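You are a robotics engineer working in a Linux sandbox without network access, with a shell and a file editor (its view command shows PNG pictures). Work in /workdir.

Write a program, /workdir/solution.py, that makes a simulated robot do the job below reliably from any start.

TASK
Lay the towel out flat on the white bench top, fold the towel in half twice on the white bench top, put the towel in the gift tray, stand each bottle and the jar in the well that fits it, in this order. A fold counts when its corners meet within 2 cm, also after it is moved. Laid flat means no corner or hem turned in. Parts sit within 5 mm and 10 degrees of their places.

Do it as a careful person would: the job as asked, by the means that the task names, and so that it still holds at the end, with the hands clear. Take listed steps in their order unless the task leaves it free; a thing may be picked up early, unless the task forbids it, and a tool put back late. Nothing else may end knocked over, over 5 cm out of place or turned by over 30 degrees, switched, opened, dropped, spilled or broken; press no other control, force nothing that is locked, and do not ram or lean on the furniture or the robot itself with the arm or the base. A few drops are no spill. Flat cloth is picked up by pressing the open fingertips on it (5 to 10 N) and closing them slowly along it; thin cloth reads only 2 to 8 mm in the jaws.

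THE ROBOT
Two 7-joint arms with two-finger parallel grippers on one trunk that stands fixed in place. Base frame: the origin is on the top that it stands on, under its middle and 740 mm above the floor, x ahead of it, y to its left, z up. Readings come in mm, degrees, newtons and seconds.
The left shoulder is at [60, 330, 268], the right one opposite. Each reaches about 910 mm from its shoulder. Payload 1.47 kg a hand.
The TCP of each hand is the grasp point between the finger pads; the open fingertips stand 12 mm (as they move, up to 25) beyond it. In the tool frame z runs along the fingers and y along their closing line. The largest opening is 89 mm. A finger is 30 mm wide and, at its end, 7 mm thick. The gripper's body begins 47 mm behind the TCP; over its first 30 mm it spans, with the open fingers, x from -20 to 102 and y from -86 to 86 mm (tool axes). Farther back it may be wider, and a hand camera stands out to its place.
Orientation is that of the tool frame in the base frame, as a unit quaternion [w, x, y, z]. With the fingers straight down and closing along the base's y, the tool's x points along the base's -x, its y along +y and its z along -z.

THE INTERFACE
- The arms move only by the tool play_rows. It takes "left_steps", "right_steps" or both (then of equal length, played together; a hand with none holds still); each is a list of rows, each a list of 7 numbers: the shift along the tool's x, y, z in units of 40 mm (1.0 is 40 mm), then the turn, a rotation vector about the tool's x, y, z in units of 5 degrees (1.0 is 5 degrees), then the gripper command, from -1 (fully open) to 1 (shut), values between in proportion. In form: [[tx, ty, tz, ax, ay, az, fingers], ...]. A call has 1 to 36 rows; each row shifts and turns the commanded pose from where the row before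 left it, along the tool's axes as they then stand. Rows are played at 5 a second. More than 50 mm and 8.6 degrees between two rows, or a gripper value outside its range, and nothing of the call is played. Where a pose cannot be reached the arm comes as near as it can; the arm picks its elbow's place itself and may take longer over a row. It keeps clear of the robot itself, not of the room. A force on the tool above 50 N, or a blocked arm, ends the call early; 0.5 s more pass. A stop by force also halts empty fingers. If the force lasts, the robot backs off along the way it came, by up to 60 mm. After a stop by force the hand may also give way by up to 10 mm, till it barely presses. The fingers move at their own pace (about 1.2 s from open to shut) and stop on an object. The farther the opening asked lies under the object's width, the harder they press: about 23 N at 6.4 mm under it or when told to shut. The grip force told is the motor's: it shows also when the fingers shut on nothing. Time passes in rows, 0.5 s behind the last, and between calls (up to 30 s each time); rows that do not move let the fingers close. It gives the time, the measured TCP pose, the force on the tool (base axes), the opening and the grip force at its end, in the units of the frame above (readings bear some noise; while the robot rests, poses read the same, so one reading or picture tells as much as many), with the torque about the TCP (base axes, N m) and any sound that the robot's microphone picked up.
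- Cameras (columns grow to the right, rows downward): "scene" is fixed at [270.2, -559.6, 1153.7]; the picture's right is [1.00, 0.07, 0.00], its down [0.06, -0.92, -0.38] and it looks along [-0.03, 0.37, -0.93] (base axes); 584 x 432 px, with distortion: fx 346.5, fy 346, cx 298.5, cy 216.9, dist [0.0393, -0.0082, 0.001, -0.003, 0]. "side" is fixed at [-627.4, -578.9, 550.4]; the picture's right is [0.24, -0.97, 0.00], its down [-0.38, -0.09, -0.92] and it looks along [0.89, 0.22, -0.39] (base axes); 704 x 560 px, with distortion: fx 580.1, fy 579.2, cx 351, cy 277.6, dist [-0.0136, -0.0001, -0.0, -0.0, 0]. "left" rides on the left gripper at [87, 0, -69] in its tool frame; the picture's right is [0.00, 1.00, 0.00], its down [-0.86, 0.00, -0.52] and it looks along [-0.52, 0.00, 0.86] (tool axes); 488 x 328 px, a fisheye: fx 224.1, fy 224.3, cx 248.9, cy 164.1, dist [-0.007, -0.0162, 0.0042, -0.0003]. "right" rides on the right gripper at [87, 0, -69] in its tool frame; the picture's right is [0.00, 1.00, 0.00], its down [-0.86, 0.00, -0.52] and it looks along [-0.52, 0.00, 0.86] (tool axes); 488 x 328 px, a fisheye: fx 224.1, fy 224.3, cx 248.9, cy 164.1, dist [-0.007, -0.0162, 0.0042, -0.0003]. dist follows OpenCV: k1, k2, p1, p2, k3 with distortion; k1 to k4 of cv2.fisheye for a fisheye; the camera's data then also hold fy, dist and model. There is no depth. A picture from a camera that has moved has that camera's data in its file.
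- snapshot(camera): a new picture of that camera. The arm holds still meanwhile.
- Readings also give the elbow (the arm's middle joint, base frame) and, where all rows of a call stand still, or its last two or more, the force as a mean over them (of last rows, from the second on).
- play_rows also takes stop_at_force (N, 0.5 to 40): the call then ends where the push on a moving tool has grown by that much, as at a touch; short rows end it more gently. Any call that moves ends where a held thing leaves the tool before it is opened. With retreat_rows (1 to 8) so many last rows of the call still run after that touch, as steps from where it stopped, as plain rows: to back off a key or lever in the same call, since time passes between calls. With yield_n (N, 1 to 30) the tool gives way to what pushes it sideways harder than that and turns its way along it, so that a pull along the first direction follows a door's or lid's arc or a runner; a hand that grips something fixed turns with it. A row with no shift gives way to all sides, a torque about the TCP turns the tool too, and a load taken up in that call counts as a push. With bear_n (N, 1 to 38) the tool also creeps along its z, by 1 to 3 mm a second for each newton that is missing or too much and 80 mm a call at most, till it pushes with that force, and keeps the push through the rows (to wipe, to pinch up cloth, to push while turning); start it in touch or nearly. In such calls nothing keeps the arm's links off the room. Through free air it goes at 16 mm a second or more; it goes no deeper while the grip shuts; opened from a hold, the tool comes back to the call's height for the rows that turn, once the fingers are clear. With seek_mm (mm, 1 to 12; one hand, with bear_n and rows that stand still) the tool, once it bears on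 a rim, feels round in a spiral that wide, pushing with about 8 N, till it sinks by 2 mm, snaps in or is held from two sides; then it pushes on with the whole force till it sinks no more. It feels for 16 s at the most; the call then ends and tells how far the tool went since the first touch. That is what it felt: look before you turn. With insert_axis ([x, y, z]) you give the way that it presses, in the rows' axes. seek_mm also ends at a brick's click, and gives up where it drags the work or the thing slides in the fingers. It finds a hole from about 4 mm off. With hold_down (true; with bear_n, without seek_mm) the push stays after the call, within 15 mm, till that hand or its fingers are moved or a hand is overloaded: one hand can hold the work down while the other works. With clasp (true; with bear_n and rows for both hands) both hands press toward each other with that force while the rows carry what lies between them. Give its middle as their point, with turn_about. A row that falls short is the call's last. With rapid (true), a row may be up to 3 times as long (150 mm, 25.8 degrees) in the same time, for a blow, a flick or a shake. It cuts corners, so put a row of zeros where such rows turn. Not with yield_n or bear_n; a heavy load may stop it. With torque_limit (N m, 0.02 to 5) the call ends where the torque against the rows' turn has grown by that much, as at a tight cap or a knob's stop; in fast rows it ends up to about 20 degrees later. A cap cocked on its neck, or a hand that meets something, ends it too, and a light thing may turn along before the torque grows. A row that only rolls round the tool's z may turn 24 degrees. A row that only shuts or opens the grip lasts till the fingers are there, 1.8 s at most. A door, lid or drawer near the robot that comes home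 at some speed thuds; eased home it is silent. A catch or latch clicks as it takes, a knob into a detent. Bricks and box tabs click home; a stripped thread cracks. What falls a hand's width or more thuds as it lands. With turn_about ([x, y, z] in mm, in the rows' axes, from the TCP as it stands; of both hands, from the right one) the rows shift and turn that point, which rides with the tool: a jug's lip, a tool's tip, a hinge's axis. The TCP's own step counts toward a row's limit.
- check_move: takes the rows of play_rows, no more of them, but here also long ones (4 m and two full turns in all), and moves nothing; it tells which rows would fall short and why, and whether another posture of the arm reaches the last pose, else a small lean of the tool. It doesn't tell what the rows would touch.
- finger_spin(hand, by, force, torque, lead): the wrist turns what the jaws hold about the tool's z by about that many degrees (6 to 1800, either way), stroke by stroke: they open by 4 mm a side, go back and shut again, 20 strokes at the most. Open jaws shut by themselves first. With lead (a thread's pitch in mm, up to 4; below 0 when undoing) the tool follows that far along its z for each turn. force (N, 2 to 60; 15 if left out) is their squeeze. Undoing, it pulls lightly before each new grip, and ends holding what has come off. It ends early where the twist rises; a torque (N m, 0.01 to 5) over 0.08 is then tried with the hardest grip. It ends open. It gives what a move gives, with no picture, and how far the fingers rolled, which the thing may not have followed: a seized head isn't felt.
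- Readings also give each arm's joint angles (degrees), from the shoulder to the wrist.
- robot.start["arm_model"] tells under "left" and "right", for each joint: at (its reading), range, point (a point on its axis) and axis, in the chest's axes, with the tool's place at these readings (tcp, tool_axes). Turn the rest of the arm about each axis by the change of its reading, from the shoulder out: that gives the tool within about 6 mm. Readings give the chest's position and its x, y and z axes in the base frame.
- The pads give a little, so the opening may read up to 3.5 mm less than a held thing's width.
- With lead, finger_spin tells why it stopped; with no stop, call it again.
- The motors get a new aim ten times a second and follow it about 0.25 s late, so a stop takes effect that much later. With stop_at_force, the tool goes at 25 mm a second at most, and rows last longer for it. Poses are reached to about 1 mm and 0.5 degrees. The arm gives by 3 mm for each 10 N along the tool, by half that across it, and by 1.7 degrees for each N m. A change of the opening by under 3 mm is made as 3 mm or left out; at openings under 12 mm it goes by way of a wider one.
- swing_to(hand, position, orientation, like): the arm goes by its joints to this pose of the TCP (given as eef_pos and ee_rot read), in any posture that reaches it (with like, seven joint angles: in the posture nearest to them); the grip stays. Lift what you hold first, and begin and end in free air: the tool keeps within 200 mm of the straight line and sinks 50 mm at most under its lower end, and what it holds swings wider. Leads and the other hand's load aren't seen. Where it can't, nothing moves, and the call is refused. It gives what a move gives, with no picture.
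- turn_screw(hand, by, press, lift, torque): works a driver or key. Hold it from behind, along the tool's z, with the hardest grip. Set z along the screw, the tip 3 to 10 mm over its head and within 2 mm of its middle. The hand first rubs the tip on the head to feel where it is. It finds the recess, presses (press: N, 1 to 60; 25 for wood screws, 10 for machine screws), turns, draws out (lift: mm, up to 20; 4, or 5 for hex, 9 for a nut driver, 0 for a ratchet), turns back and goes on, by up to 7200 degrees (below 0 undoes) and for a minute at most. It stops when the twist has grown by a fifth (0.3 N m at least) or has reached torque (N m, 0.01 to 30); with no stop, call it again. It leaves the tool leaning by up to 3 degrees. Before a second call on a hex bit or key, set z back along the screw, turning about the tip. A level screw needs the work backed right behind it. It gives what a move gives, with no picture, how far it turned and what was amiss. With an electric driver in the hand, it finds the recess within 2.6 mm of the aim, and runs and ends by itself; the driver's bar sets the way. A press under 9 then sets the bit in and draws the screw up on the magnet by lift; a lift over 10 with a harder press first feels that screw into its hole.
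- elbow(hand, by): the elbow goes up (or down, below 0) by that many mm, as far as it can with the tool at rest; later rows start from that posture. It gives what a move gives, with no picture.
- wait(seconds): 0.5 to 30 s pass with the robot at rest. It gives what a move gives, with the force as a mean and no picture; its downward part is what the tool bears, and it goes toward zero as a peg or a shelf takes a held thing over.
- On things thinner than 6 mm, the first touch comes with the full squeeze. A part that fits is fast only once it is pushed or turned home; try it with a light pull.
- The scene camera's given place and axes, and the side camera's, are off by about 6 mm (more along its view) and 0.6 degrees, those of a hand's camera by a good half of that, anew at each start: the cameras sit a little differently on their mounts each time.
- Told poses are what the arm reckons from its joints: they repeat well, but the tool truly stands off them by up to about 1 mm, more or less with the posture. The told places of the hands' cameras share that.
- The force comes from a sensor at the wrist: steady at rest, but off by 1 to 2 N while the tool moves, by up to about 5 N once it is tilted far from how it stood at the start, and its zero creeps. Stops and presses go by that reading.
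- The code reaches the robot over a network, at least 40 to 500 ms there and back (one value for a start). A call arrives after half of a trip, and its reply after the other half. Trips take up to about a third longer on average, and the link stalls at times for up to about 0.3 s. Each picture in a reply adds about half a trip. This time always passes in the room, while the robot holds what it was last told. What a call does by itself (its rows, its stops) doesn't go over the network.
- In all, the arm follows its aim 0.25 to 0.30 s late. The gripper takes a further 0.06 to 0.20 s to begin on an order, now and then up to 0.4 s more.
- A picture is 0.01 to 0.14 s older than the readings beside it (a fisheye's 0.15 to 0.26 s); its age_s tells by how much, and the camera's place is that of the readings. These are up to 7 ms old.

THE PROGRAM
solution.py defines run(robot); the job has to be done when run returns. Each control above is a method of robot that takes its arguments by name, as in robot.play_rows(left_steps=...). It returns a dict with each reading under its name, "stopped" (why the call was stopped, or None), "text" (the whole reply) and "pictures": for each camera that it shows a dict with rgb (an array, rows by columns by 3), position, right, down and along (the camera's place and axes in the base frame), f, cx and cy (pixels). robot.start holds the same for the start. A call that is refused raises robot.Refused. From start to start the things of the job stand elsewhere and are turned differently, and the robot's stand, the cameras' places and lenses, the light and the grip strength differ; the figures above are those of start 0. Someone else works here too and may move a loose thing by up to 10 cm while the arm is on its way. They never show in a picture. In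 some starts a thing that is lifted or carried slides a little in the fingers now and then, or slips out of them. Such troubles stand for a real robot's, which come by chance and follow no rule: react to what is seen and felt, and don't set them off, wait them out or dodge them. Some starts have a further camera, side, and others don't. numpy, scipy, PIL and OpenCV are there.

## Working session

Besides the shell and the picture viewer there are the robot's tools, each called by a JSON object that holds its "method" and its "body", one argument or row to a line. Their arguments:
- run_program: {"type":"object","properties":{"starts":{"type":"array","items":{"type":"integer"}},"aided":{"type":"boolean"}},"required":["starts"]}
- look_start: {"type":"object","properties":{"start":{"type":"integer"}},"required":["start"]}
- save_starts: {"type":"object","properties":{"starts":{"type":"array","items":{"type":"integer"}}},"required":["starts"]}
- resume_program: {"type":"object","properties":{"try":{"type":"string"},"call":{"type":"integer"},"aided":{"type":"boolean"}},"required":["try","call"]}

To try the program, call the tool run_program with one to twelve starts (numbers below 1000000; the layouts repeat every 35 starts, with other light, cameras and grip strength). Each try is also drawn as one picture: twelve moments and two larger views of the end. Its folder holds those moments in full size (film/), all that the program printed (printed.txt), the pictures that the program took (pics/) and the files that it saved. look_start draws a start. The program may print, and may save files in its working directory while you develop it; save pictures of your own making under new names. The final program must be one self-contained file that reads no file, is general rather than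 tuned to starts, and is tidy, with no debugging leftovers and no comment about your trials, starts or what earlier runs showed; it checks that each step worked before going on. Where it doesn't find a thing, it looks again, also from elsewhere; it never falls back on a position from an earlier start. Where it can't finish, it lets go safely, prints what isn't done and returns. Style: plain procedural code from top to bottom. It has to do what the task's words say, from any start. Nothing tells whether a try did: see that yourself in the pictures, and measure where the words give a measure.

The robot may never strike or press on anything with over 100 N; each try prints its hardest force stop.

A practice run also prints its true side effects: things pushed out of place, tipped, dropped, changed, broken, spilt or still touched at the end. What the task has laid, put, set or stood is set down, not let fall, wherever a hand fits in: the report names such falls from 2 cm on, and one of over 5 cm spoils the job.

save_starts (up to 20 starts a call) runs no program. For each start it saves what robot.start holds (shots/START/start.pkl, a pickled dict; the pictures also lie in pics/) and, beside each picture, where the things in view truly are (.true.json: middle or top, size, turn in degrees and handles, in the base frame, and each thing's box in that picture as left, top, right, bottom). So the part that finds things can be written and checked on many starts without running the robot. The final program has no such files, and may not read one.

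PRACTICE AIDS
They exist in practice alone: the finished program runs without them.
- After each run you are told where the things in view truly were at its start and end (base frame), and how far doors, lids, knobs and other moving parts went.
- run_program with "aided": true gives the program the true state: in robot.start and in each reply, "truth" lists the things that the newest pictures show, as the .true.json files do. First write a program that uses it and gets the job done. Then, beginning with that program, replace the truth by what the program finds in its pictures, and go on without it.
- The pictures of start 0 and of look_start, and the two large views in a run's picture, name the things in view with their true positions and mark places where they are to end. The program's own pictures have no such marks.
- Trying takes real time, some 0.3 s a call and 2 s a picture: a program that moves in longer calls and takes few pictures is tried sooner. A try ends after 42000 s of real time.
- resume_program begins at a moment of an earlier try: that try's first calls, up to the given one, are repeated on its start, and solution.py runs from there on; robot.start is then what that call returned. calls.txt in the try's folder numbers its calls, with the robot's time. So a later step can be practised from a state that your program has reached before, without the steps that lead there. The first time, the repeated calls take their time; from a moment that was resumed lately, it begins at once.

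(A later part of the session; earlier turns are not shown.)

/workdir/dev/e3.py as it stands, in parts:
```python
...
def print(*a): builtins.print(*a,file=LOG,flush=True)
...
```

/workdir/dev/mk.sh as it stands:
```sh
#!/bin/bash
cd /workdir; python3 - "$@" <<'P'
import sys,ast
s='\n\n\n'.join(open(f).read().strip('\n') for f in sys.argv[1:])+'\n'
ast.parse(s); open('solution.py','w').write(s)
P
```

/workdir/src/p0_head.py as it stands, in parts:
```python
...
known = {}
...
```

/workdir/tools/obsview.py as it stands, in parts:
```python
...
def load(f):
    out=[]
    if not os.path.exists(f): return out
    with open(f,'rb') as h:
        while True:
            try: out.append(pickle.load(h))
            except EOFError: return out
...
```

```bash
cd /workdir && cat src/p8_containers.py dev/drop.py
```

```text
# ---------------------------------------------------------------- finding the containers

def well_of(name):
    return np.array([*to_base(known["tray"], *known["wells"][name]), known["tray"][2] + 90])


def floors_under(name, point):
    """The heights on which a container may rest at a point: the bench, its well, or the towel and the floor beside it."""
    if np.linalg.norm(point[:2] - well_of(name)[:2]) < 11:
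        return [TRAY_FLOOR]
    along, across = to_frame(known["tray"], point)
    return [TRAY_HEIGHT, TRAY_FLOOR + 2] if abs(along) < TRAY_SHAPE[0] / 2 and abs(across) < TRAY_SIDE else [0.0]


def container_in(pic, name, near, floors):
    """A container's frame, the height of what it rests on and its width if it lies on its side, or None."""
    for floor in floors:
        frame = cap_in(pic, name, near, 200, floor)
        if frame is not None:
            return {"frame": frame, "floor": floor, "lying": 0}
    frame, width = lying_in(pic, name, near, 200, floors[0])
    return {"frame": frame, "floor": floors[0], "lying": width} if width else None


def look_at_container(name, point):
    """How a container near a point stands or lies, seen from close above it, or None. Others in view are noted too."""
    for _ in range(3):
        floors, yaws = floors_under(name, point), bearing("right", point) + np.arange(-150, 151, 30)
        pic = look_down(point[:2], floors[0] + CONTAINERS[name]["height"] + 200, yaws, ["right"])[1]
        for other, found in known["containers"].items():
            seen = None if other == name else cap_in(pic, other, found["frame"][:2], 130, found["floor"])
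            if seen is not None and not found["lying"]:
                found["frame"] = seen
        found = container_in(pic, name, point[:2], floors)
        if not found or np.linalg.norm(found["frame"][:2] - point[:2]) < 20 and floors_under(name, found["frame"]) == floors:
            return found
        point = found["frame"]
    return None


def container_guesses(name):
    """Places where a container may be: where it was, then what the fixed camera and views from above show."""
    if name in known["containers"]:
        yield known["containers"][name]["frame"]
    for view in None, (0, -200), None, (0, 60), (-220, -130), (170, -150), None, (-220, 60), (0, 350), (-420, -130):
        if view is None:
            pic, point, half = picture("scene"), known["bench"][:2], 760
        else:
            point, half = to_base(known["tray"], *view), 330
            pic = look_down(point, 430, bearing("right", point) + np.arange(-120, 121, 40), ["right"])[1]
        yield cap_in(pic, name, point, half, rough=True)
        yield lying_in(pic, name, point, half)[0]


def find_container(name):
    """Note how a container stands or lies. False if it is not to be seen."""
    for guess in container_guesses(name):
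        found = None if guess is None else look_at_container(name, guess)
        if found:
            known["containers"][name] = found
            return True
    known["containers"].pop(name, None)
    return False


def in_its_well(name):
    found = known["containers"].get(name)
    return bool(found) and found["floor"] == TRAY_FLOOR and not found["lying"]


# ---------------------------------------------------------------- planning how to take a container
# A plan has the grip, the width between the jaws, how far the container reaches under the TCP (hold) and round it, the
# hand's turn at the well (seat) and a spare pose on the bench. With no seat, it is set down there to be taken anew.

HAND_RISE = 120.0       # a hand raised by this much from a grip passes over the containers
CARRY_FOOT = 44.0       # the height of a carried container's foot, unless another is in its way
JAW_PLAY = 16.0         # how much wider than a container the jaws are opened
RIGHTING = (-25, 65)    # the hand's pitch when it takes a lying container and when it has stood it up


def hand_points(gap):
    """Points all over the fingers, their links, the body, the camera and the wrist, in the tool frame."""
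    boxes = [(-15, 15, gap / 2, gap / 2 + 12, -15, 25), (-16, 16, gap / 2, gap / 2 + 28, -47, -15),
             (-20, 20, 0, 86, -77, -47), (20, 102, 0, 30, -90, -47), (-45, 45, 0, 45, -280, -77)]
    points = np.array([point for box in boxes for point in itertools.product(
        *(np.linspace(low, high, min(int((high - low) / 15) + 2, 7)) for low, high in zip(box[::2], box[1::2])))])
    return np.vstack([points, points * [1, -1, 1]])


def off_the_column(p, radius=260):
    """A pose of the right hand, moved forward if it is nearer to its column than this."""
    x, y = SHOULDER["right"][:2]
    return np.array([max(p[0], x + np.sqrt(radius ** 2 - (p[1] - y) ** 2)), *p[1:]]) if abs(p[1] - y) < radius else p


def others_than(name):
    """The other containers as upright cylinders: middle, radius and the height of the top."""
    for other, found in known["containers"].items():
        sizes = CONTAINERS[other]["body"][0], CONTAINERS[other]["height"]
        breadth, height = sizes[::-1] if found["lying"] else sizes
        if other != name:
            yield found["frame"][:2], breadth / 2 + 2, found["floor"] + height


def margin_at(name, p, width):
    """How far the right hand, open round a container, stays from the limits of reach, the tray and the other containers."""
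    above, points = at_height(p, p[2] + HAND_RISE), p[:3] + hand_points(width + JAW_PLAY) @ tool_axes(p[3:]).T
    along, across = to_frame(known["tray"], points)
    sideways = abs(np.sin(np.radians(p[3] - bearing("right", p))))
    return min(way_margin({"right": [p, above, off_the_column(above)]}),
               np.linalg.norm(p[:2] - SHOULDER["right"][:2]) - 90 - 65 * sideways,
               5 * np.max([abs(along) - TRAY_SHAPE[0] / 2, abs(across) - TRAY_SIDE, points[:, 2] - TRAY_HEIGHT], axis=0).min(),
               *(np.maximum(np.linalg.norm(points[:, :2] - middle, axis=1) - radius, points[:, 2] - top).min()
                 for middle, radius, top in others_than(name)))


def free_spot(name):
    """A frame beside the tray, near a container, at which the hand can both take it lying and stand it up."""
    def worth(frame):
        room = [margin_at(name, pose(frame, 38, frame[2], pitch), 46) for pitch in RIGHTING]
        room += [np.linalg.norm(frame[:2] - middle) - radius - 60 for middle, radius, _ in others_than(name)]
        return min(20, *room) - np.linalg.norm(frame[:2] - known["containers"][name]["frame"][:2]) / 40

    points = [to_base(known["tray"], along, across) for across in (-185, 220, 320) for along in (-100, -30, 40, 110, 220)]
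    return max((np.array([*point, bearing("right", point) + turn]) for point in points for turn in (105, -105)), key=worth)


def over_well(well, turn, hold, pitch):
    return pose(well, TRAY_FLOOR + hold, unwound("right", well, well[2] + turn), pitch)


def plans_for_standing(name):
    def width_at(turn):
        return kind["body"][0] if is_round(name) else abs(direction(turn)) @ kind["body"][1::-1]

    kind, found, well, spot = CONTAINERS[name], known["containers"][name], well_of(name), free_spot(name)
    point = found["frame"][:2]
    for pitch in (0, -12, 12, -24, 24, -33):
        hold = kind["grip"] + 15 * abs(np.sin(np.radians(pitch)))
        seats = {turn: margin_at(name, over_well(well, turn, hold, pitch), width_at(turn))
                 for turn in range(0, 360, 15 if is_round(name) else 90)}
        spare = max((pose(spot, hold, bearing("right", spot) + turn, pitch) for turn in (0, 45, -45, 90, -90)),
                    key=lambda p: min(margin_at(name, p, 46), 15))
        for turn in range(0, 360, 15):
            grip = pose(point, found["floor"] + hold, unwound("right", point, found["frame"][2] + turn), pitch)
            margin = margin_at(name, grip, width_at(turn))
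            cost = abs(pitch) / 5 + width_at(turn) / 6 + abs(grip[3] - bearing("right", point)) / 100
            plan = {"grip": grip, "width": width_at(turn), "hold": hold, "round": 24, "spare": spare}
            yield {**plan, "margin": margin, "cost": cost + 40, "seat": None}
            if turn in seats:
                seat = max((other for other in seats if is_round(name) or (other - turn) % 180 == 0),
                           key=lambda other: min(seats[other], 15) - abs(wrap(2 * other)) / 90
                           - abs(unwound("right", well, well[2] + other) - grip[3]) / 200)
                yield {**plan, "margin": min(margin, seats[seat]), "cost": cost, "seat": seat}


def plans_for_lying(name):
    """Plans that stand a lying container up or, where there is no room for that, lay it down on the free bench."""
    kind, found, spot = CONTAINERS[name], known["containers"][name], free_spot(name)
    frame, height = found["frame"], max(32, kind["body"][1] / 2 + 14)
    for (turn, pitch), off in itertools.product(((0, RIGHTING[0]), (0, 0), (180, 0), (0, 15), (180, -15)), (0, 20, -20)):
        if abs(off) < kind["height"] / 4:
            righting = pitch == RIGHTING[0]
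            point = to_base(frame, off + 10 * righting, 0)
            grip = pose(point, 1.25 * found["floor"] + height, unwound("right", point, frame[2] + turn), pitch)
            spare = pose(spot, kind["height"] / 2 + off + 10, spot[2], RIGHTING[1]) if righting \
                else pose(spot, height, unwound("right", spot, spot[2] + turn), pitch)
            yield {"grip": grip, "width": found["lying"], "hold": max(spare[2], height), "round": 70, "spare": spare,
                   "seat": None, "margin": margin_at(name, grip, found["lying"]), "cost": abs(off) / 4 - 30 * righting}


def plans_for(name):
    """The plans by which a container can be taken, the best first."""
    plans = plans_for_lying(name) if known["containers"][name]["lying"] else plans_for_standing(name)
    return sorted((plan for plan in plans if plan["margin"] > -5), key=lambda plan: plan["cost"] - min(plan["margin"], 15))


def readiness(name):
    """3 for a container that has fallen over, 2 if it can go straight to its well, 1 if it can be taken at all."""
    if known["containers"][name]["lying"]:
        return 3
    return max((1 + (plan["seat"] is not None) for plan in plans_for(name)), default=0)


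# ---------------------------------------------------------------- standing the containers in their wells

def still_held(name):
    return gap_of("right") > max(CONTAINERS[name]["body"][1] - 5, known["gap"]["right"] + 2)


def take_container(name, plans):
    """Grip a container by the first of these plans that the arm can follow, and lift it. Returns that plan, or None."""
    kind, found = CONTAINERS[name], known["containers"][name]
    for plan in plans[:12]:
        grip = plan["grip"]
        hover, above = at_height(grip, found["floor"] + kind["height"] + 48), at_height(grip, grip[2] + HAND_RISE)
        travel({"right": off_the_column(above)}, {"right": WIDEST})
        if reachable("right", [above, hover, grip]):
            break
    else:
        raise Trouble(f"the {name} is out of reach")
    go({"right": [above, hover]})
    top = found["floor"] + kind["height"]
    taken = found["lying"] or cap_colour(picture("right"), name, grid(found["frame"], 8, 2), top).mean() > 0.7
    if taken:
        go({"right": [hover] * 2}, {"right": plan["width"] + JAW_PLAY})
        move({"right": [grip]}, step=10, stop_at_force=3)
        taken = pose_of("right")[2] < grip[2] + 8
    if taken:
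        set_fingers({"right": kind["body"][1] - 7}, 6)
        taken = still_held(name) and (plan["seat"] is None or abs(gap_of("right") - plan["width"] + 1) < 4)
        if not taken:
            set_fingers({"right": plan["width"] + JAW_PLAY}, 3)
    held = pose_of("right")
    if taken:
        go({"right": [at_height(held, held[2] + 20)]}, step=15)
        return {**plan, "ahead": to_frame(held[[0, 1, 3]], found["frame"])[0]}
    go({"right": [at_height(held, above[2]), off_the_column(above)]}, step=25)
    return None


def carry(name, plan, stops):
    """Carry a container through these poses, no higher than it and the hand need to pass over the other containers."""
    way = in_rows({"right": [pose_of("right")] * 2 + stops}, 25)["right"]
    load = np.column_stack([plan["round"] * direction(np.arange(0, 360, 30)).T, np.full(12, -plan["hold"])])
    heights = np.full(len(way), plan["hold"] + CARRY_FOOT)
    for k, p in enumerate(way):
        points = np.vstack([hand_points(plan["width"]) @ tool_axes(p[3:]).T, load, load * [0.5, 0.5, 1]])
        for middle, radius, top in others_than(name):
            near = points[np.linalg.norm(p[:2] + points[:, :2] - middle, axis=1) < radius + 12]
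            heights[k] = max(heights[k], top + 15 - near[:, 2].min(initial=np.inf))
    way[:, 2] = maximum_filter1d(heights, 3)
    go({"right": list(way)}, step=26)


def way_round_towel(goal):
    """Stops from where the right hand is to a pose at the wells: away from its column, then along the tray's side."""
    start = off_the_column(pose_of("right"))
    across = to_frame(known["tray"], start)[1]
    beside = [pose(to_base(known["tray"], WELLS_ALONG - 15, 155 * np.sign(across)), *goal[2:])] if abs(across) > 90 else []
    return [start, *(p for p in beside if way_margin({"right": [p]}) > 5), goal]


def look_at_well(name, plan):
    """Carry a container to where the camera sees its well beside it, and measure the well."""
    for _ in range(3):
        well = well_of(name)
        view = over_well(well, plan["seat"], plan["hold"] + CARRY_FOOT, plan["grip"][4])
        camera = view[:3] + tool_axes(view[3:]) @ CAMERA_ON_TOOL
        ahead = (camera[2] - TRAY_HEIGHT) * np.tan(np.radians(view[4] - 8))
        view[:2] += well[:2] - camera[:2] - ahead * direction(view[3])
        views = [view + part * np.array([*(well[:2] - view[:2]), 0, 0, 0, 0]) for part in (0, 0.3, 0.6, 1)]
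        carry(name, plan, way_round_towel(next((p for p in views if way_margin({"right": [p]}) > 5), views[-1])))
        seen = well_in(picture("right"), name)
        if not still_held(name) or seen is not None and np.linalg.norm(seen[:2] - well[:2]) < 6:
            break
        go({"right": [at_height(pose_of("right"), 260)]}, step=25)
        frame = tray_in(picture("right"), known["tray"][:2], 330)
        known["tray"] = search_tray() if frame is None else frame
    return well_of(name) if seen is None else seen


def seat_container(name, plan):
    """Lower a held container into its well, feeling for it if need be, and let it go there if it went in."""
    seated = over_well(look_at_well(name, plan), plan["seat"], plan["hold"], plan["grip"][4])
    seated[:2] -= plan["ahead"] * direction(seated[3])
    carry(name, plan, [seated])
    for shift in [0, 0], [0, 0], [4, 0], [-4, 0], [0, 3], [0, -3]:
        aim = pose(to_base(seated[[0, 1, 3]], *shift), *seated[2:5])
        if not still_held(name):
            return
        go({"right": [at_height(aim, min(pose_of("right")[2] + 4, seated[2] + 40))]}, step=25)
        move({"right": [at_height(aim, seated[2] - 4)]}, step=4, stop_at_force=3)
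        if pose_of("right")[2] > seated[2] + 15 and still_held(name):
            down = -tool_axes(seated[3:])[2]
            play({"right": np.tile(pose_of("right"), (5, 1))}, bear_n=8, seek_mm=3, insert_axis=down.tolist())
        if pose_of("right")[2] < seated[2] + 15:
            known["containers"][name] = {"frame": well_of(name), "floor": TRAY_FLOOR, "lying": 0}
            return set_fingers({"right": gap_of("right") + JAW_PLAY}, 4)


def set_aside(name, plan):
    """Set a held container down on the free bench."""
    spare = plan["spare"]
    carry(name, plan, [off_the_column(pose_of("right")), spare])
    if still_held(name):
        go({"right": [at_height(spare, spare[2] + 25)]}, step=25)
        move({"right": [at_height(spare, spare[2] - 12)]}, step=5, stop_at_force=3)
        known["containers"][name] = {"frame": spare[[0, 1, 3]], "floor": 0.0, "lying": 0}
        set_fingers({"right": gap_of("right") + JAW_PLAY}, 4)


def transfer(name, plans):
    """Take a container, bring it to its well or else to the free bench, and raise the hand."""
    plan = take_container(name, plans)
    if plan and plan["seat"] is not None:
        seat_container(name, plan)
    if plan and still_held(name):
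        set_aside(name, plan)
    go({"right": [at_height(pose_of("right"), max(pose_of("right")[2], 190))]}, step=25)


def draw_from_tray(name):
    """Press the shut fingertips on a container that lies against the tray and draw it away."""
    found = known["containers"][name]
    along, across = to_frame(known["tray"], found["frame"])
    beside = abs(across) - TRAY_SIDE > abs(along) - TRAY_SHAPE[0] / 2
    away = known["tray"][2] + (90 * np.sign(across) if beside else 90 - 90 * np.sign(along))
    point = found["frame"][:2] - 8 * direction(away)
    top = max((pose(point, 80, unwound("right", point, away + turn)) for turn in (0, 180)),
              key=lambda p: margin_at(name, p, 0))
    travel({"right": at_height(top, 170)}, {"right": 0})
    go({"right": [top]}, step=25)
    move({"right": [at_height(top, 45)]}, step=5, stop_at_force=2)
    top = pose_of("right")
    move({"right": [top, top, pose(point + 45 * direction(away), *top[2:])]}, step=5, bear_n=3)
    go({"right": [at_height(pose_of("right"), 170)]}, step=25)


def stand_containers():
    """Stand the containers in their wells, in an order in which none passes over a tall one, if they can be taken so."""
    look_at_tray()
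    for name in reversed(CONTAINERS):
        find_container(name)
    for _ in range(15):
        waiting = [name for name in CONTAINERS if name in known["containers"] and not in_its_well(name)]
        if not waiting:
            break
        name = max(waiting, key=readiness)
        if not find_container(name) or in_its_well(name):
            continue
        plans = plans_for(name)
        if not plans and known["containers"][name]["lying"] and not known["containers"][name]["floor"]:
            draw_from_tray(name)
        else:
            transfer(name, plans)
        find_container(name)
    missing = [name for name in CONTAINERS if not in_its_well(name)]
    if missing:
        raise Trouble(f"not in its well: the {' and the '.join(missing)}")
    return True
def pack_towel():
    look_at_tray()
    for name in reversed(CONTAINERS): find_container(name)
    rng=np.random.default_rng(int(abs(known['tray'][1])))
    for k,name in enumerate(CONTAINERS):
        if not find_container(name): continue
        plans=plans_for(name)
        plan=plans and take_container(name,plans)
        if not plan: continue
        p=pose_of('right'); side=-1 if k!=2 else 1
        q=pose(to_base(known['tray'],(70,-40,0)[k],(-185,-180,300)[k]),p[2]-(0,10,0)[k],0)
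        q[3]=unwound('right',q,known['tray'][2]+rng.uniform(-25,25)+(60,0,0)[k]); travel({'right':q},height=p[2])
        go({'right':[q+[0,0,0,0,(-20,-20,-45)[k],0]]}); set_fingers({'right':70},2)
        known['reading']=known['robot'].wait(seconds=2); find_container(name)
    log('---- dropped'); known['containers']={}
    return True
TRIES=2
```

```bash
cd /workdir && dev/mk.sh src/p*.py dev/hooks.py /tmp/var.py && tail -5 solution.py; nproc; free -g
```

```text
wrap_fn('unwind',lambda out,h: abs(known['reading'][h+'_joint angles'][2])>=30 and log(now(),'STILL WOUND',h,known['reading'][h+'_joint angles']))


def pack_towel(): return True
TRIES=2
2
               total        used        free      shared  buff/cache   available
Mem:               3           0           3           0           0           3
Swap:              0           0           0
```

{"method": "run_program", "body": {
  "starts": [60,104,57,61,48,56,39,79],
  "aided": true
}}

```text
start 60: the program ran to its end; ended at 367 s after 204 calls; force stops 0; side effects: pressed on partition with the arm or base; picture: runs/083_start60/film.png
truly, at the start (base frame, mm): towel middle [274.0, 456.0, 20.0], its own corners [[295.0, 395.0, 3.0], [364.0, 497.0, 3.0], [184.0, 542.0, 3.0], [302.0, 379.0, 49.0]], 31% lying open; white bench top top [320.0, 200.0, 0.0], turned -90.0 degrees; tray top [328.0, -150.0, 5.0], turned -90.0 degrees; round conditioner bottle middle [232.0, -297.0, 44.0], turned -92.0 degrees; small shampoo bottle middle [170.0, -321.0, 51.0], turned 59.0 degrees; small mask jar middle [367.0, -337.0, 23.0], turned 119.0 degrees; gift tray middle [360.0, -150.0, 13.0], turned -90.0 degrees
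truly, at the end (base frame, mm): towel middle [274.0, 456.0, 20.0], its own corners [[295.0, 395.0, 3.0], [364.0, 497.0, 3.0], [184.0, 542.0, 3.0], [302.0, 379.0, 49.0]], 31% lying open; white bench top top [320.0, 200.0, 0.0], turned -90.0 degrees; tray top [328.0, -150.0, 5.0], turned -90.0 degrees; round conditioner bottle middle [501.0, -84.0, 49.0], turned -17.0 degrees; small shampoo bottle middle [501.0, -143.0, 56.0], turned 90.0 degrees; small mask jar middle [501.0, -215.0, 28.0], turned 27.0 degrees
The hands could not be parked: an arm was stopped: stopped in row 7 (right hand): the arm was blocked (forearm on something outside); the commanded pose is now the measured one

start 104: the program ran to its end; ended at 208 s after 121 calls; force stops 0; side effects: none; picture: runs/083_start104/film.png
truly, at the start (base frame, mm): towel middle [137.0, 114.0, 20.0], its own corners [[198.0, 91.0, 3.0], [144.0, 203.0, 4.0], [-9.0, 67.0, 3.0], [240.0, 44.0, 23.0]], 27% lying open; white bench top top [262.0, -92.0, 0.0], turned -45.0 degrees; tray top [515.0, -334.0, 5.0], turned -45.0 degrees; round conditioner bottle middle [623.0, -504.0, 44.0], turned 139.0 degrees; small shampoo bottle middle [737.0, -365.0, 51.0], turned -10.0 degrees; small mask jar middle [381.0, -573.0, 23.0], turned -168.0 degrees; gift tray middle [537.0, -311.0, 13.0], turned -45.0 degrees
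truly, at the end (base frame, mm): towel middle [137.0, 114.0, 20.0], its own corners [[198.0, 91.0, 3.0], [144.0, 203.0, 4.0], [-9.0, 67.0, 3.0], [240.0, 44.0, 23.0]], 27% lying open; white bench top top [262.0, -92.0, 0.0], turned -45.0 degrees; tray top [515.0, -334.0, 5.0], turned -45.0 degrees; round conditioner bottle middle [590.0, -166.0, 49.0], turned 109.0 degrees; small shampoo bottle middle [632.0, -207.0, 56.0], turned -46.0 degrees; small mask jar middle [682.0, -258.0, 28.0], turned 165.0 degrees

start 57: the program ran to its end; ended at 185 s after 99 calls; force stops 0; side effects: none; picture: runs/083_start57/film.png
truly, at the start (base frame, mm): towel middle [361.0, 425.0, 22.0], its own corners [[334.0, 350.0, 3.0], [443.0, 436.0, 3.0], [296.0, 558.0, 3.0], [290.0, 335.0, 27.0]], 29% lying open; white bench top top [320.0, 150.0, 0.0], turned -90.0 degrees; tray top [328.0, -200.0, 5.0], turned -90.0 degrees; round conditioner bottle middle [212.0, -394.0, 44.0], turned 12.0 degrees; small shampoo bottle middle [460.0, -436.0, 51.0], turned -86.0 degrees; small mask jar middle [288.0, -393.0, 23.0], turned 85.0 degrees; gift tray middle [360.0, -200.0, 13.0], turned -90.0 degrees
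truly, at the end (base frame, mm): towel middle [361.0, 425.0, 22.0], its own corners [[334.0, 350.0, 3.0], [443.0, 436.0, 3.0], [296.0, 558.0, 3.0], [290.0, 335.0, 27.0]], 29% lying open; white bench top top [320.0, 150.0, 0.0], turned -90.0 degrees; tray top [328.0, -200.0, 5.0], turned -90.0 degrees; round conditioner bottle middle [501.0, -134.0, 49.0], turned -48.0 degrees; small shampoo bottle middle [500.0, -194.0, 56.0], turned -91.0 degrees; small mask jar middle [500.0, -265.0, 28.0], turned -21.0 degrees

start 61: the program ran to its end; ended at 150 s after 97 calls; force stops 0; side effects: none; picture: runs/083_start61/film.png
truly, at the start (base frame, mm): towel middle [188.0, 87.0, 20.0], its own corners [[190.0, 25.0, 3.0], [286.0, 105.0, 3.0], [106.0, 186.0, 3.0], [159.0, -34.0, 14.0]], 31% lying open; white bench top top [220.0, -150.0, 0.0], turned -90.0 degrees; tray top [228.0, -500.0, 5.0], turned -90.0 degrees; round conditioner bottle middle [358.0, -655.0, 44.0], turned -118.0 degrees; small shampoo bottle middle [235.0, -716.0, 51.0], turned -132.0 degrees; small mask jar middle [66.0, -685.0, 23.0], turned -108.0 degrees
truly, at the end (base frame, mm): towel middle [188.0, 87.0, 20.0], its own corners [[190.0, 25.0, 3.0], [286.0, 105.0, 3.0], [106.0, 186.0, 3.0], [159.0, -34.0, 14.0]], 31% lying open; white bench top top [220.0, -150.0, 0.0], turned -90.0 degrees; tray top [228.0, -500.0, 5.0], turned -90.0 degrees; round conditioner bottle middle [400.0, -434.0, 49.0], turned -164.0 degrees; small shampoo bottle middle [400.0, -493.0, 56.0], turned -90.0 degrees; small mask jar middle [400.0, -564.0, 28.0], turned -108.0 degrees; gift tray middle [260.0, -500.0, 13.0], turned -90.0 degrees

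start 48: the program ran to its end; ended at 137 s after 93 calls; force stops 0; side effects: none; picture: runs/083_start48/film.png
truly, at the start (base frame, mm): towel middle [316.0, 502.0, 22.0], its own corners [[312.0, 445.0, 3.0], [397.0, 529.0, 3.0], [220.0, 607.0, 3.0], [284.0, 377.0, 14.0]], 30% lying open; white bench top top [320.0, 200.0, 0.0], turned -90.0 degrees; tray top [328.0, -150.0, 5.0], turned -90.0 degrees; round conditioner bottle middle [383.0, -334.0, 44.0], turned 79.0 degrees; small shampoo bottle middle [461.0, -300.0, 51.0], turned -140.0 degrees; small mask jar middle [310.0, -337.0, 23.0], turned 162.0 degrees; gift tray middle [360.0, -150.0, 13.0], turned -90.0 degrees
truly, at the end (base frame, mm): towel middle [316.0, 502.0, 22.0], its own corners [[312.0, 445.0, 3.0], [397.0, 529.0, 3.0], [220.0, 607.0, 3.0], [284.0, 377.0, 14.0]], 30% lying open; white bench top top [320.0, 200.0, 0.0], turned -90.0 degrees; tray top [328.0, -150.0, 5.0], turned -90.0 degrees; round conditioner bottle middle [499.0, -85.0, 49.0], turned 125.0 degrees; small shampoo bottle middle [500.0, -143.0, 56.0], turned -90.0 degrees; small mask jar middle [499.0, -214.0, 28.0], turned -137.0 degrees

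start 56: the program ran to its end; ended at 167 s after 95 calls; force stops 0; side effects: none; picture: runs/083_start56/film.png
truly, at the start (base frame, mm): towel middle [179.0, 54.0, 20.0], its own corners [[190.0, -4.0, 3.0], [268.0, 86.0, 4.0], [72.0, 144.0, 3.0], [147.0, -74.0, 6.0]], 31% lying open; white bench top top [220.0, -150.0, 0.0], turned -90.0 degrees; tray top [228.0, -500.0, 5.0], turned -90.0 degrees; round conditioner bottle middle [352.0, -741.0, 44.0], turned 94.0 degrees; small shampoo bottle middle [8.0, -563.0, 51.0], turned 13.0 degrees; small mask jar middle [274.0, -709.0, 23.0], turned -32.0 degrees; gift tray middle [260.0, -500.0, 13.0], turned -90.0 degrees
truly, at the end (base frame, mm): towel middle [179.0, 54.0, 20.0], its own corners [[190.0, -4.0, 3.0], [268.0, 86.0, 4.0], [72.0, 144.0, 3.0], [147.0, -74.0, 6.0]], 31% lying open; white bench top top [220.0, -150.0, 0.0], turned -90.0 degrees; tray top [228.0, -500.0, 5.0], turned -90.0 degrees; round conditioner bottle middle [400.0, -433.0, 49.0], turned 65.0 degrees; small shampoo bottle middle [401.0, -494.0, 56.0], turned 91.0 degrees; small mask jar middle [400.0, -564.0, 28.0], turned -63.0 degrees; gift tray middle [260.0, -500.0, 13.0], turned -90.0 degrees

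start 39: the program ran to its end; ended at 180 s after 126 calls; force stops 0; side effects: none; picture: runs/083_start39/film.png
truly, at the start (base frame, mm): towel middle [363.0, 371.0, 19.0], its own corners [[389.0, 316.0, 3.0], [444.0, 416.0, 3.0], [225.0, 452.0, 3.0], [351.0, 237.0, 4.0]], 33% lying open; white bench top top [320.0, 150.0, 0.0], turned -90.0 degrees; tray top [328.0, -200.0, 5.0], turned -90.0 degrees; round conditioner bottle middle [426.0, -450.0, 44.0], turned 12.0 degrees; small shampoo bottle middle [576.0, -286.0, 51.0], turned 63.0 degrees; small mask jar middle [82.0, -226.0, 23.0], turned -134.0 degrees; gift tray middle [360.0, -200.0, 13.0], turned -90.0 degrees
truly, at the end (base frame, mm): towel middle [363.0, 371.0, 19.0], its own corners [[389.0, 316.0, 3.0], [444.0, 416.0, 3.0], [225.0, 452.0, 3.0], [351.0, 237.0, 4.0]], 33% lying open; white bench top top [320.0, 150.0, 0.0], turned -90.0 degrees; tray top [328.0, -200.0, 5.0], turned -90.0 degrees; round conditioner bottle middle [500.0, -134.0, 49.0], turned -63.0 degrees; small shampoo bottle middle [499.0, -194.0, 56.0], turned 90.0 degrees; small mask jar middle [502.0, -265.0, 28.0], turned -29.0 degrees; gift tray middle [360.0, -200.0, 13.0], turned -90.0 degrees

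start 79: the program ran to its end; ended at 146 s after 95 calls; force stops 0; side effects: none; picture: runs/083_start79/film.png
truly, at the start (base frame, mm): towel middle [199.0, 30.0, 19.0], its own corners [[236.0, -47.0, 3.0], [250.0, 94.0, 3.0], [53.0, 80.0, 4.0], [234.0, -90.0, 17.0]], 29% lying open; white bench top top [332.0, -163.0, 0.0], turned -45.0 degrees; tray top [585.0, -405.0, 5.0], turned -45.0 degrees; round conditioner bottle middle [701.0, -589.0, 44.0], turned -147.0 degrees; small shampoo bottle middle [752.0, -510.0, 51.0], turned -60.0 degrees; small mask jar middle [515.0, -670.0, 23.0], turned 40.0 degrees; gift tray middle [608.0, -382.0, 13.0], turned -45.0 degrees
truly, at the end (base frame, mm): towel middle [199.0, 30.0, 19.0], its own corners [[236.0, -47.0, 3.0], [250.0, 94.0, 3.0], [53.0, 80.0, 4.0], [234.0, -90.0, 17.0]], 29% lying open; white bench top top [332.0, -163.0, 0.0], turned -45.0 degrees; tray top [586.0, -405.0, 5.0], turned -45.0 degrees; round conditioner bottle middle [661.0, -238.0, 49.0], turned 168.0 degrees; small shampoo bottle middle [703.0, -277.0, 56.0], turned -45.0 degrees; small mask jar middle [754.0, -329.0, 28.0], turned 176.0 degrees
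```

```bash
cd /workdir; for d in runs/083_*; do echo == $d; grep -E "STOP|SHORT|NOT|Trouble|None|ASIDE|DRAW|WOUND|, 90\)|Error" $d/log.txt | cut -c1-220; tail -1 $d/log.txt | cut -c1-100; done
```

```text
== runs/083_start104
   STOP [c69 116s] stopped in row 19 (right hand): the held thing left the tool; the commanded pose is now the measured one
[c75 129s] look jar None ([566.0, -296.0, 28.0], -165.0, 0)
[c121 208s] clear_hands
== runs/083_start39
   STOP [c72 99s] stopped in row 14 (right hand): the held thing left the tool; the commanded pose is now the measured one
[c80 114s] look jar None ([295.0, -241.0, 28.0], -129.0, 0)
[c126 180s] clear_hands
== runs/083_start48
[c93 136s] clear_hands
== runs/083_start56
[c95 167s] clear_hands
== runs/083_start57
[c99 185s] clear_hands
== runs/083_start60
   STOP [c64 104s] stopped in row 4 (right hand): the held thing left the tool; the commanded pose is now the measured one
   STOP [c96 161s] stopped in row 4 (right hand): the arm was blocked (forearm on something outside); the commanded pose is now the measured one
    raise Trouble("an arm was stopped: " + stopped)
<run_path>.Trouble: an arm was stopped: stopped in row 4 (right hand): the arm was blocked (forearm on something outside); the commanded pose is now the measured one
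   STOP [c99 166s] stopped in row 7 (right hand): the arm was blocked (forearm on something outside); the commanded pose is now the measured one
[c118 207s] take shampoo bottle ([170.3, -321.4, 80.1, 0.4, -24.0, 0.0], 45.9, None, 'm', 12.2, 'ahead', 0.4) r [170, -322, 100, 0] gap 36.3/28N F[1, 0, 0]
[c122 215s] ASIDE shampoo bottle [330.0, -334.9, 80.1, -1.0, -24.0, 0.0] ([330.0, -335.0, 51.0], 58.0, 0)
[c159 277s] take shampoo bottle ([499.9, -166.4, 64.5, 90.0, 15.0, 0.0], 26.0, None, 'm', 13.1, 'ahead', -0.2) r [500, -166, 85, 90] gap 25.7/18N F[0, 0, -1]
[c163 285s] ASIDE shampoo bottle [400.5, 70.0, 32.0, 154.6, 15.0, 0.0] ([407.0, 63.0, 19.0], 59.0, 90)
[c166 289s] look shampoo bottle ([406.5, 62.0, 150.0], 0.0, 26) ([407.0, 63.0, 19.0], 59.0, 90)
[c168 292s] look shampoo bottle ([406.5, 62.0, 150.0], 0.0, 26) ([407.0, 63.0, 19.0], 59.0, 90)
[c175 308s] take shampoo bottle ([397.9, 67.0, 32.0, 150.0, -25.0, 0.0], 26.0, None, 'm', 107.5, 'ahead', -9.5) r [398, 67, 53, 150] gap 25.7/19N F[0, 0, -1]
[c179 318s] ASIDE shampoo bottle [400.5, 70.0, 61.0, 154.6, 65.0, 0.0] ([388.0, 76.0, 51.0], 151.0, 0)
[c204 367s] clear_hands
== runs/083_start61
[c97 150s] clear_hands
== runs/083_start79
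[c54 79s] STILL WOUND right [4.7, -0.2, -34.5, 121.0, -12.3, 47.9, 44.4]
[c95 146s] clear_hands
```

```bash
cd /workdir; cut -c1-230 runs/083_start60/log.txt | sed -n 1,80p; sed -n 55,75p runs/083_start60/joints.txt
```

```text
[c3 7s] tray [358.3, -149.4, 0.2] ([360.0, -150.0, 13.0], -90.0, 0)
[c15 27s] mount [0.45, 1.5, -3.06, -0.06, 0.12, 0.31] [[499.9, -84.1], [499.7, -213.9], [500.0, -144.1]]
[c17 30s] tray [360.3, -149.7, -0.1] ([360.0, -150.0, 13.0], -90.0, 0)
[c19 32s] tray [360.2, -149.4, 0.0] ([360.0, -150.0, 13.0], -90.0, 0)
[c22 36s] look shampoo bottle ([170.8, -321.4, 59.8], 0.0, 0) ([170.0, -321.0, 51.0], 59.0, 0)
[c27 42s] look jar ([366.9, -337.0, -0.2], 0.0, 0) ([367.0, -337.0, 23.0], 119.0, 0)
[c30 45s] look conditioner bottle ([232.3, -297.0, 0.1], 0.0, 0) ([232.0, -297.0, 44.0], -92.0, 0)
[c32 48s] look conditioner bottle ([232.5, -297.4, -0.0], 0.0, 0) ([232.0, -297.0, 44.0], -92.0, 0)
[c40 64s] take conditioner bottle ([232.5, -297.4, 59.1, 15.0, -12.0, 0.0], 32.0, 0, 'm', 28.6, 'ahead', 0.5) r [232, -298, 79, 15] gap 31.3/16N F[1, 0, -1]
[c42 69s] well conditioner bottle [500.0, -83.7, 90.0] [499.8, -83.6, 90.0] ([500.0, -135.0, 87.0], -17.0, 0)
[c46 77s] seat conditioner bottle r [500, -84, 64, 90] gap 47.7/0N F[0, 0, 0]
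[c51 84s] look conditioner bottle ([500.8, -84.7, 0.2], 5.0, 0) ([501.0, -85.0, 49.0], -17.0, 0)
[c55 91s] look jar ([367.1, -336.9, -0.1], 0.0, 0) ([367.0, -337.0, 23.0], 119.0, 0)
[c63 104s] take jar ([367.1, -336.9, 49.0, -0.1, 0.0, 0.0], 46.0, 180, 'm', 15.0, 'ahead', 0.2) r [367, -337, 70, 0] gap 45.9/18N F[0, 0, 0]
   STOP [c64 104s] stopped in row 4 (right hand): the held thing left the tool; the commanded pose is now the measured one
[c66 110s] well jar [499.7, -213.9, 90.0] [499.7, -213.4, 90.0] ([368.0, -332.0, 23.0], 113.0, 0)
[c67 112s] seat jar r [499, -213, 93, -90] gap 38.4/0N F[0, 0, 0]
[c72 119s] look jar ([367.5, -332.2, -0.0], 0.0, 0) ([368.0, -332.0, 23.0], 113.0, 0)
[c74 122s] look jar ([367.6, -332.2, 0.2], 0.0, 0) ([368.0, -332.0, 23.0], 113.0, 0)
[c82 135s] take jar ([367.6, -332.2, 49.0, 0.2, 0.0, 0.0], 46.0, 180, 'm', 15.0, 'ahead', -0.5) r [368, -332, 68, 0] gap 45.9/17N F[1, 0, -1]
[c84 140s] well jar [499.9, -213.4, 90.0] [499.7, -213.4, 90.0] ([500.0, -145.0, 67.0], 23.0, 0)
[c88 148s] seat jar r [500, -213, 53, -90] gap 62.0/0N F[0, 0, 0]
[c91 152s] look jar ([500.2, -212.4, -0.1], 5.0, 0) ([500.0, -213.0, 28.0], 23.0, 0)
[c93 156s] look shampoo bottle ([170.3, -321.1, 59.5], 0.0, 0) ([170.0, -321.0, 51.0], 59.0, 0)
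   STOP [c96 161s] stopped in row 4 (right hand): the arm was blocked (forearm on something outside); the commanded pose is now the measured one
[c96 164s] ed
    try: return step()
                ~~~~^^
  File "solution.py", line 1741, in stand_containers
    transfer(name, plans)
    ~~~~~~~~^^^^^^^^^^^^^
  File "solution.py", line 1700, in transfer
    plan = take_container(name, plans)
  File "solution.py", line 1824, in g
    out=f(*a,**k); after(out,*a,**k); return out
  File "solution.py", line 1607, in take_container
    go({"right": [above, hover]})
    ~~^^^^^^^^^^^^^^^^^^^^^^^^^^^
  File "solution.py", line 255, in go
    raise Trouble("an arm was stopped: " + stopped)
<run_path>.Trouble: an arm was stopped: stopped in row 4 (right hand): the arm was blocked (forearm on something outside); the commanded pose is now the measured one

   STOP [c99 166s] stopped in row 7 (right hand): the arm was blocked (forearm on something outside); the commanded pose is now the measured one
[c99 169s] clear_hands
[c102 176s] tray [360.2, -149.9, -0.1] ([360.0, -150.0, 13.0], -90.0, 0)
[c104 179s] look shampoo bottle ([170.5, -321.1, 60.7], 0.0, 0) ([170.0, -321.0, 51.0], 59.0, 0)
[c106 183s] look jar ([500.1, -212.9, -0.1], 5.0, 0) ([500.0, -213.0, 28.0], 23.0, 0)
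[c108 185s] look conditioner bottle ([500.7, -84.3, -0.0], 5.0, 0) ([501.0, -85.0, 49.0], -17.0, 0)
[c110 189s] look shampoo bottle ([170.3, -321.4, 60.4], 0.0, 0) ([170.0, -321.0, 51.0], 59.0, 0)
[c118 207s] take shampoo bottle ([170.3, -321.4, 80.1, 0.4, -24.0, 0.0], 45.9, None, 'm', 12.2, 'ahead', 0.4) r [170, -322, 100, 0] gap 36.3/28N F[1, 0, 0]
[c122 215s] ASIDE shampoo bottle [330.0, -334.9, 80.1, -1.0, -24.0, 0.0] ([330.0, -335.0, 51.0], 58.0, 0)
[c127 222s] look shampoo bottle ([330.4, -335.1, 57.5], 0.0, 0) ([330.0, -335.0, 51.0], 58.0, 0)
[c129 224s] look shampoo bottle ([330.2, -335.2, 57.5], 0.0, 0) ([330.0, -335.0, 51.0], 58.0, 0)
[c137 240s] take shampoo bottle ([330.2, -335.2, 74.0, 57.5, 0.0, 0.0], 26.0, 0, 'm', 29.7, 'ahead', 0.0) r [331, -336, 94, 57] gap 25.1/17N F[0, 0, -1]
[c139 243s] well shampoo bottle [500.5, -143.6, 89.9] [499.9, -144.4, 89.9] ([500.0, -235.0, 82.0], 88.0, 36)
[c143 251s] seat shampoo bottle r [500, -143, 93, 90] gap 40.9/0N F[1, 0, 0]
[c150 260s] look shampoo bottle ([499.9, -166.4, 90.0], 26.0, 26) ([501.0, -167.0, 53.0], -97.0, 131)
[c152 261s] look shampoo bottle ([499.9, -166.4, 90.0], 26.0, 26) ([501.0, -167.0, 53.0], -97.0, 131)
[c159 277s] take shampoo bottle ([499.9, -166.4, 64.5, 90.0, 15.0, 0.0], 26.0, None, 'm', 13.1, 'ahead', -0.2) r [500, -166, 85, 90] gap 25.7/18N F[0, 0, -1]
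[c163 285s] ASIDE shampoo bottle [400.5, 70.0, 32.0, 154.6, 15.0, 0.0] ([407.0, 63.0, 19.0], 59.0, 90)
[c166 289s] look shampoo bottle ([406.5, 62.0, 150.0], 0.0, 26) ([407.0, 63.0, 19.0], 59.0, 90)
[c168 292s] look shampoo bottle ([406.5, 62.0, 150.0], 0.0, 26) ([407.0, 63.0, 19.0], 59.0, 90)
[c175 308s] take shampoo bottle ([397.9, 67.0, 32.0, 150.0, -25.0, 0.0], 26.0, None, 'm', 107.5, 'ahead', -9.5) r [398, 67, 53, 150] gap 25.7/19N F[0, 0, -1]
[c179 318s] ASIDE shampoo bottle [400.5, 70.0, 61.0, 154.6, 65.0, 0.0] ([388.0, 76.0, 51.0], 151.0, 0)
[c182 323s] look shampoo bottle ([388.5, 75.9, 152.7], 0.0, 0) ([388.0, 76.0, 51.0], 151.0, 0)
[c184 325s] look shampoo bottle ([388.3, 76.3, 151.8], 0.0, 0) ([388.0, 76.0, 51.0], 151.0, 0)
[c192 343s] take shampoo bottle ([388.3, 76.3, 74.0, -28.2, 0.0, 0.0], 26.0, 180, 'm', 31.6, 'ahead', 0.3) r [388, 77, 94, -28] gap 25.1/17N F[1, 0, -1]
[c194 347s] well shampoo bottle [500.5, -142.9, 89.9] [499.9, -144.4, 89.9] ([500.0, -81.0, 157.0], 89.0, 0)
[c198 356s] seat shampoo bottle r [501, -143, 82, -90] gap 41.2/0N F[0, 0, 0]
[c201 360s] look shampoo bottle ([501.1, -142.5, 90.7], 5.0, 0) ([501.0, -143.0, 56.0], 90.0, 0)
[c204 367s] clear_hands
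86 play_ 143s real 122 ('l', [264, 535, 380], [0, -42, -27, 122, -18, 96, -22]) ('r', [500, -213, 93], [31, 9, -16, 130, 3, 40, 101])
87 play_ 146s real 125 ('l', [264, 535, 380], [0, -42, -27, 122, -18, 96, -22]) ('r', [500, -213, 53], [30, 14, -15, 131, 6, 34, 100])
88 play_ 148s real 127 ('l', [264, 535, 380], [0, -42, -27, 122, -18, 96, -22]) ('r', [500, -213, 53], [30, 14, -15, 131, 6, 34, 100])
89 play_ 150s real 128 ('l', [264, 535, 380], [0, -42, -27, 122, -18, 96, -22]) ('r', [499, -212, 190], [31, 0, -16, 123, 0, 56, 105])
90 play_ 152s real 129 ('l', [265, 535, 379], [0, -42, -27, 122, -18, 96, -22]) ('r', [517, -150, 161], [37, 15, -12, 107, -8, 67, 134])
92 play_ 156s real 132 ('l', [265, 535, 380], [0, -42, -27, 122, -18, 96, -22]) ('r', [199, -261, 211], [41, -56, -3, 160, -8, 90, 156])
94 play_ 161s real 136 ('l', [265, 535, 379], [0, -42, -27, 122, -18, 96, -22]) ('r', [319, -321, 200], [83, -58, -64, 135, -34, 100, 44])
96 play_ 164s real 138 ('l', [265, 534, 380], [0, -42, -27, 122, -18, 96, -22]) ('r', [262, -314, 206], [73, -65, -55, 145, -30, 101, 46])
97 play_ 165s real 139 ('l', [265, 534, 380], [0, -42, -27, 122, -18, 96, -22]) ('r', [262, -313, 206], [73, -64, -55, 145, -30, 101, 46])
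98 play_ 166s real 140 ('l', [265, 534, 379], [0, -42, -27, 122, -18, 96, -22]) ('r', [262, -313, 205], [73, -64, -55, 145, -30, 101, 46])
99 play_ 169s real 142 ('l', [264, 535, 379], [0, -42, -27, 122, -18, 96, -22]) ('r', [320, -384, 324], [69, -63, -42, 127, -35, 111, 22])
100 play_ 172s real 144 ('l', [264, 535, 379], [0, -42, -27, 122, -18, 96, -22]) ('r', [380, -215, 250], [98, -80, -55, 137, -51, 91, -25])
102 swing 176s real 147 ('l', [264, 534, 379], [0, -42, -27, 122, -18, 96, -22]) ('r', [380, -215, 250], [-3, -29, 12, 141, 22, 67, -91])
103 play_ 179s real 149 ('l', [265, 535, 380], [0, -42, -27, 122, -18, 96, -22]) ('r', [207, -375, 212], [-11, -58, -13, 160, -1, 89, -141])
105 play_ 183s real 152 ('l', [265, 535, 379], [0, -42, -27, 122, -18, 96, -22]) ('r', [547, -258, 161], [6, 15, -3, 107, 12, 67, -137])
107 play_ 185s real 154 ('l', [264, 535, 380], [0, -42, -27, 122, -18, 96, -22]) ('r', [533, -142, 203], [14, 11, 1, 107, 15, 66, -110])
109 play_ 189s real 158 ('l', [265, 535, 379], [0, -42, -27, 122, -18, 96, -22]) ('r', [207, -375, 212], [-6, -59, -16, 160, -4, 89, -137])
111 play_ 195s real 162 ('l', [264, 535, 380], [0, -42, -27, 122, -18, 96, -22]) ('r', [320, -321, 200], [-47, -26, 44, 138, 13, 86, -14])
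113 play_ 197s real 164 ('l', [264, 535, 380], [0, -42, -27, 122, -18, 96, -22]) ('r', [170, -322, 148], [-31, -61, 33, 167, 20, 93, -23])
115 play_ 198s real 166 ('l', [264, 535, 380], [0, -42, -27, 122, -18, 96, -22]) ('r', [170, -321, 150], [-31, -61, 33, 167, 20, 93, -23])
116 play_ 202s real 168 ('l', [264, 535, 380], [0, -42, -27, 122, -18, 96, -22]) ('r', [169, -321, 80], [-29, -50, 40, 175, 27, 76, -21])
```

View /workdir/runs/083_start60/film.png

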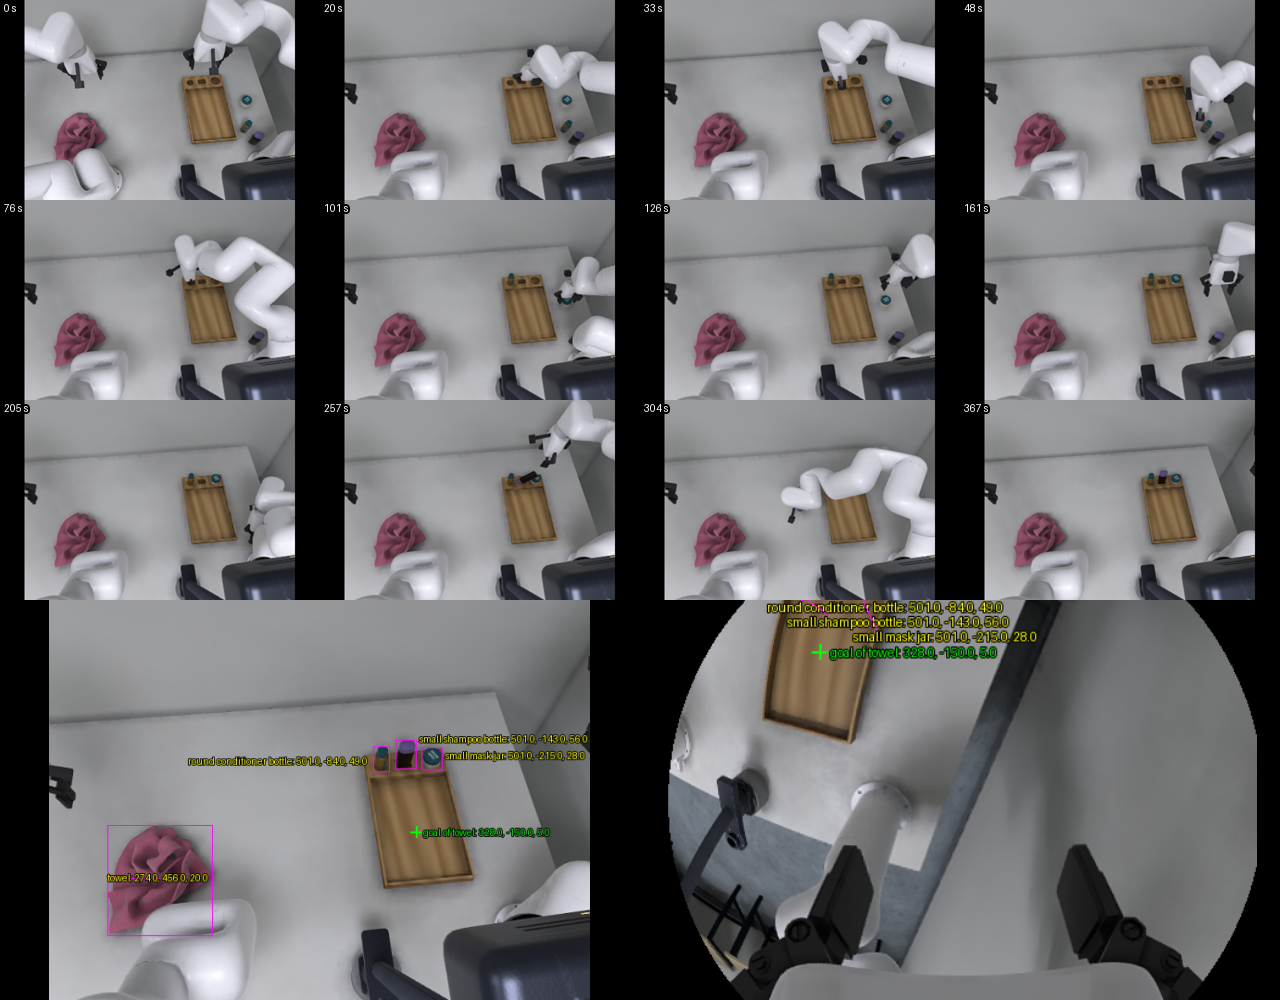

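```bash
cd /workdir; cat > tools/elb.py <<'P'
import sys,re,pickle,numpy as np,ast,glob
from scipy.spatial.transform import Rotation as R
S=pickle.load(open('shots/0/start.pkl','rb')); M=S['arm_model']
def joints(h,q):
    J=M[h]['joints'] if 'joints' in M[h] else M[h]
    pts=[np.array(j['point'],float) for j in J]; ax=[np.array(j['axis'],float) for j in J]
    for i,j in enumerate(J):
        r=R.from_rotvec(ax[i]*np.radians(q[i]-j['at']))
        for k in range(i+1,7): pts[k]=pts[i]+r.apply(pts[k]-pts[i]); ax[k]=r.apply(ax[k])
    return np.array(pts)+[0,0,268],np.array(ax)
if __name__=='__main__':
  for d in sys.argv[1:]:
    K=ast.literal_eval(open(d+'/known.txt').read()); b=K['bench']; out=[]
    for l in open(d+'/joints.txt'):
        m=re.search(r"\('r', (\[.*?\]), (\[.*?\])\)",l); q=ast.literal_eval(m[2]); p,_=joints('right',q)
        e=p[3]; ac=-(e[0]-b[0])*np.sin(np.radians(b[2]))+(e[1]-b[1])*np.cos(np.radians(b[2]))
        out.append((round(ac+790),l.split()[0],np.int32(e).tolist(),m[1],q[:3]))
    print(d); [print('  ',o) for o in sorted(out)[:5]]
P
python3 -c "
import pickle;S=pickle.load(open('shots/0/start.pkl','rb'));print(S['arm_model']['right'])"; python3 tools/elb.py runs/083_start{60,48,57,39} runs/082_start{83,54}
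```

```text
{'at': [-86.78, -15.27, -1.78, 115.85, -0.48, 79.42, 91.63], 'range': [[-175.0, 175.0], [-116.0, 118.0], [-175.0, 175.0], [-3.0, 181.0], [-175.0, 175.0], [-95.0, 178.0], [-175.0, 175.0]], 'point': [[60.0, -330.0, 0.0], [60.0, -330.0, 0.0], [55.7, -252.9, 282.7], [56.9, -303.6, 296.5], [66.0, -654.4, 309.8], [66.0, -654.4, 309.8], [68.1, -730.3, 212.8]], 'axis': [[0.0, 0.0, 1.0], [0.9984, 0.0562, 0.0], [-0.0148, 0.263, 0.9647], [0.9996, 0.0263, 0.0082], [0.0273, -0.9826, -0.1837], [0.9996, 0.0278, -0.0001], [-0.0001, 0.0001, -1.0]], 'slides': [False, False, False, False, False, False, False], 'tcp': [68.1, -730.3, 63.0], 'tool_axes': [[-1.0, 0.0006, 0.0001], [0.0006, 1.0, 0.0001], [-0.0001, 0.0001, -1.0]]}Traceback (most recent call last):
  File "/workdir/tools/elb.py", line 15, in <module>
    m=re.search(r"\('r', (\[.*?\]), (\[.*?\])\)",l); q=ast.literal_eval(m[2]); p,_=joints('right',q)
                                                                                   ~~~~~~^^^^^^^^^^^
  File "/workdir/tools/elb.py", line 6, in joints
    pts=[np.array(j['point'],float) for j in J]; ax=[np.array(j['axis'],float) for j in J]
                  ~^^^^^^^^^
TypeError: string indices must be integers, not 'str'
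```

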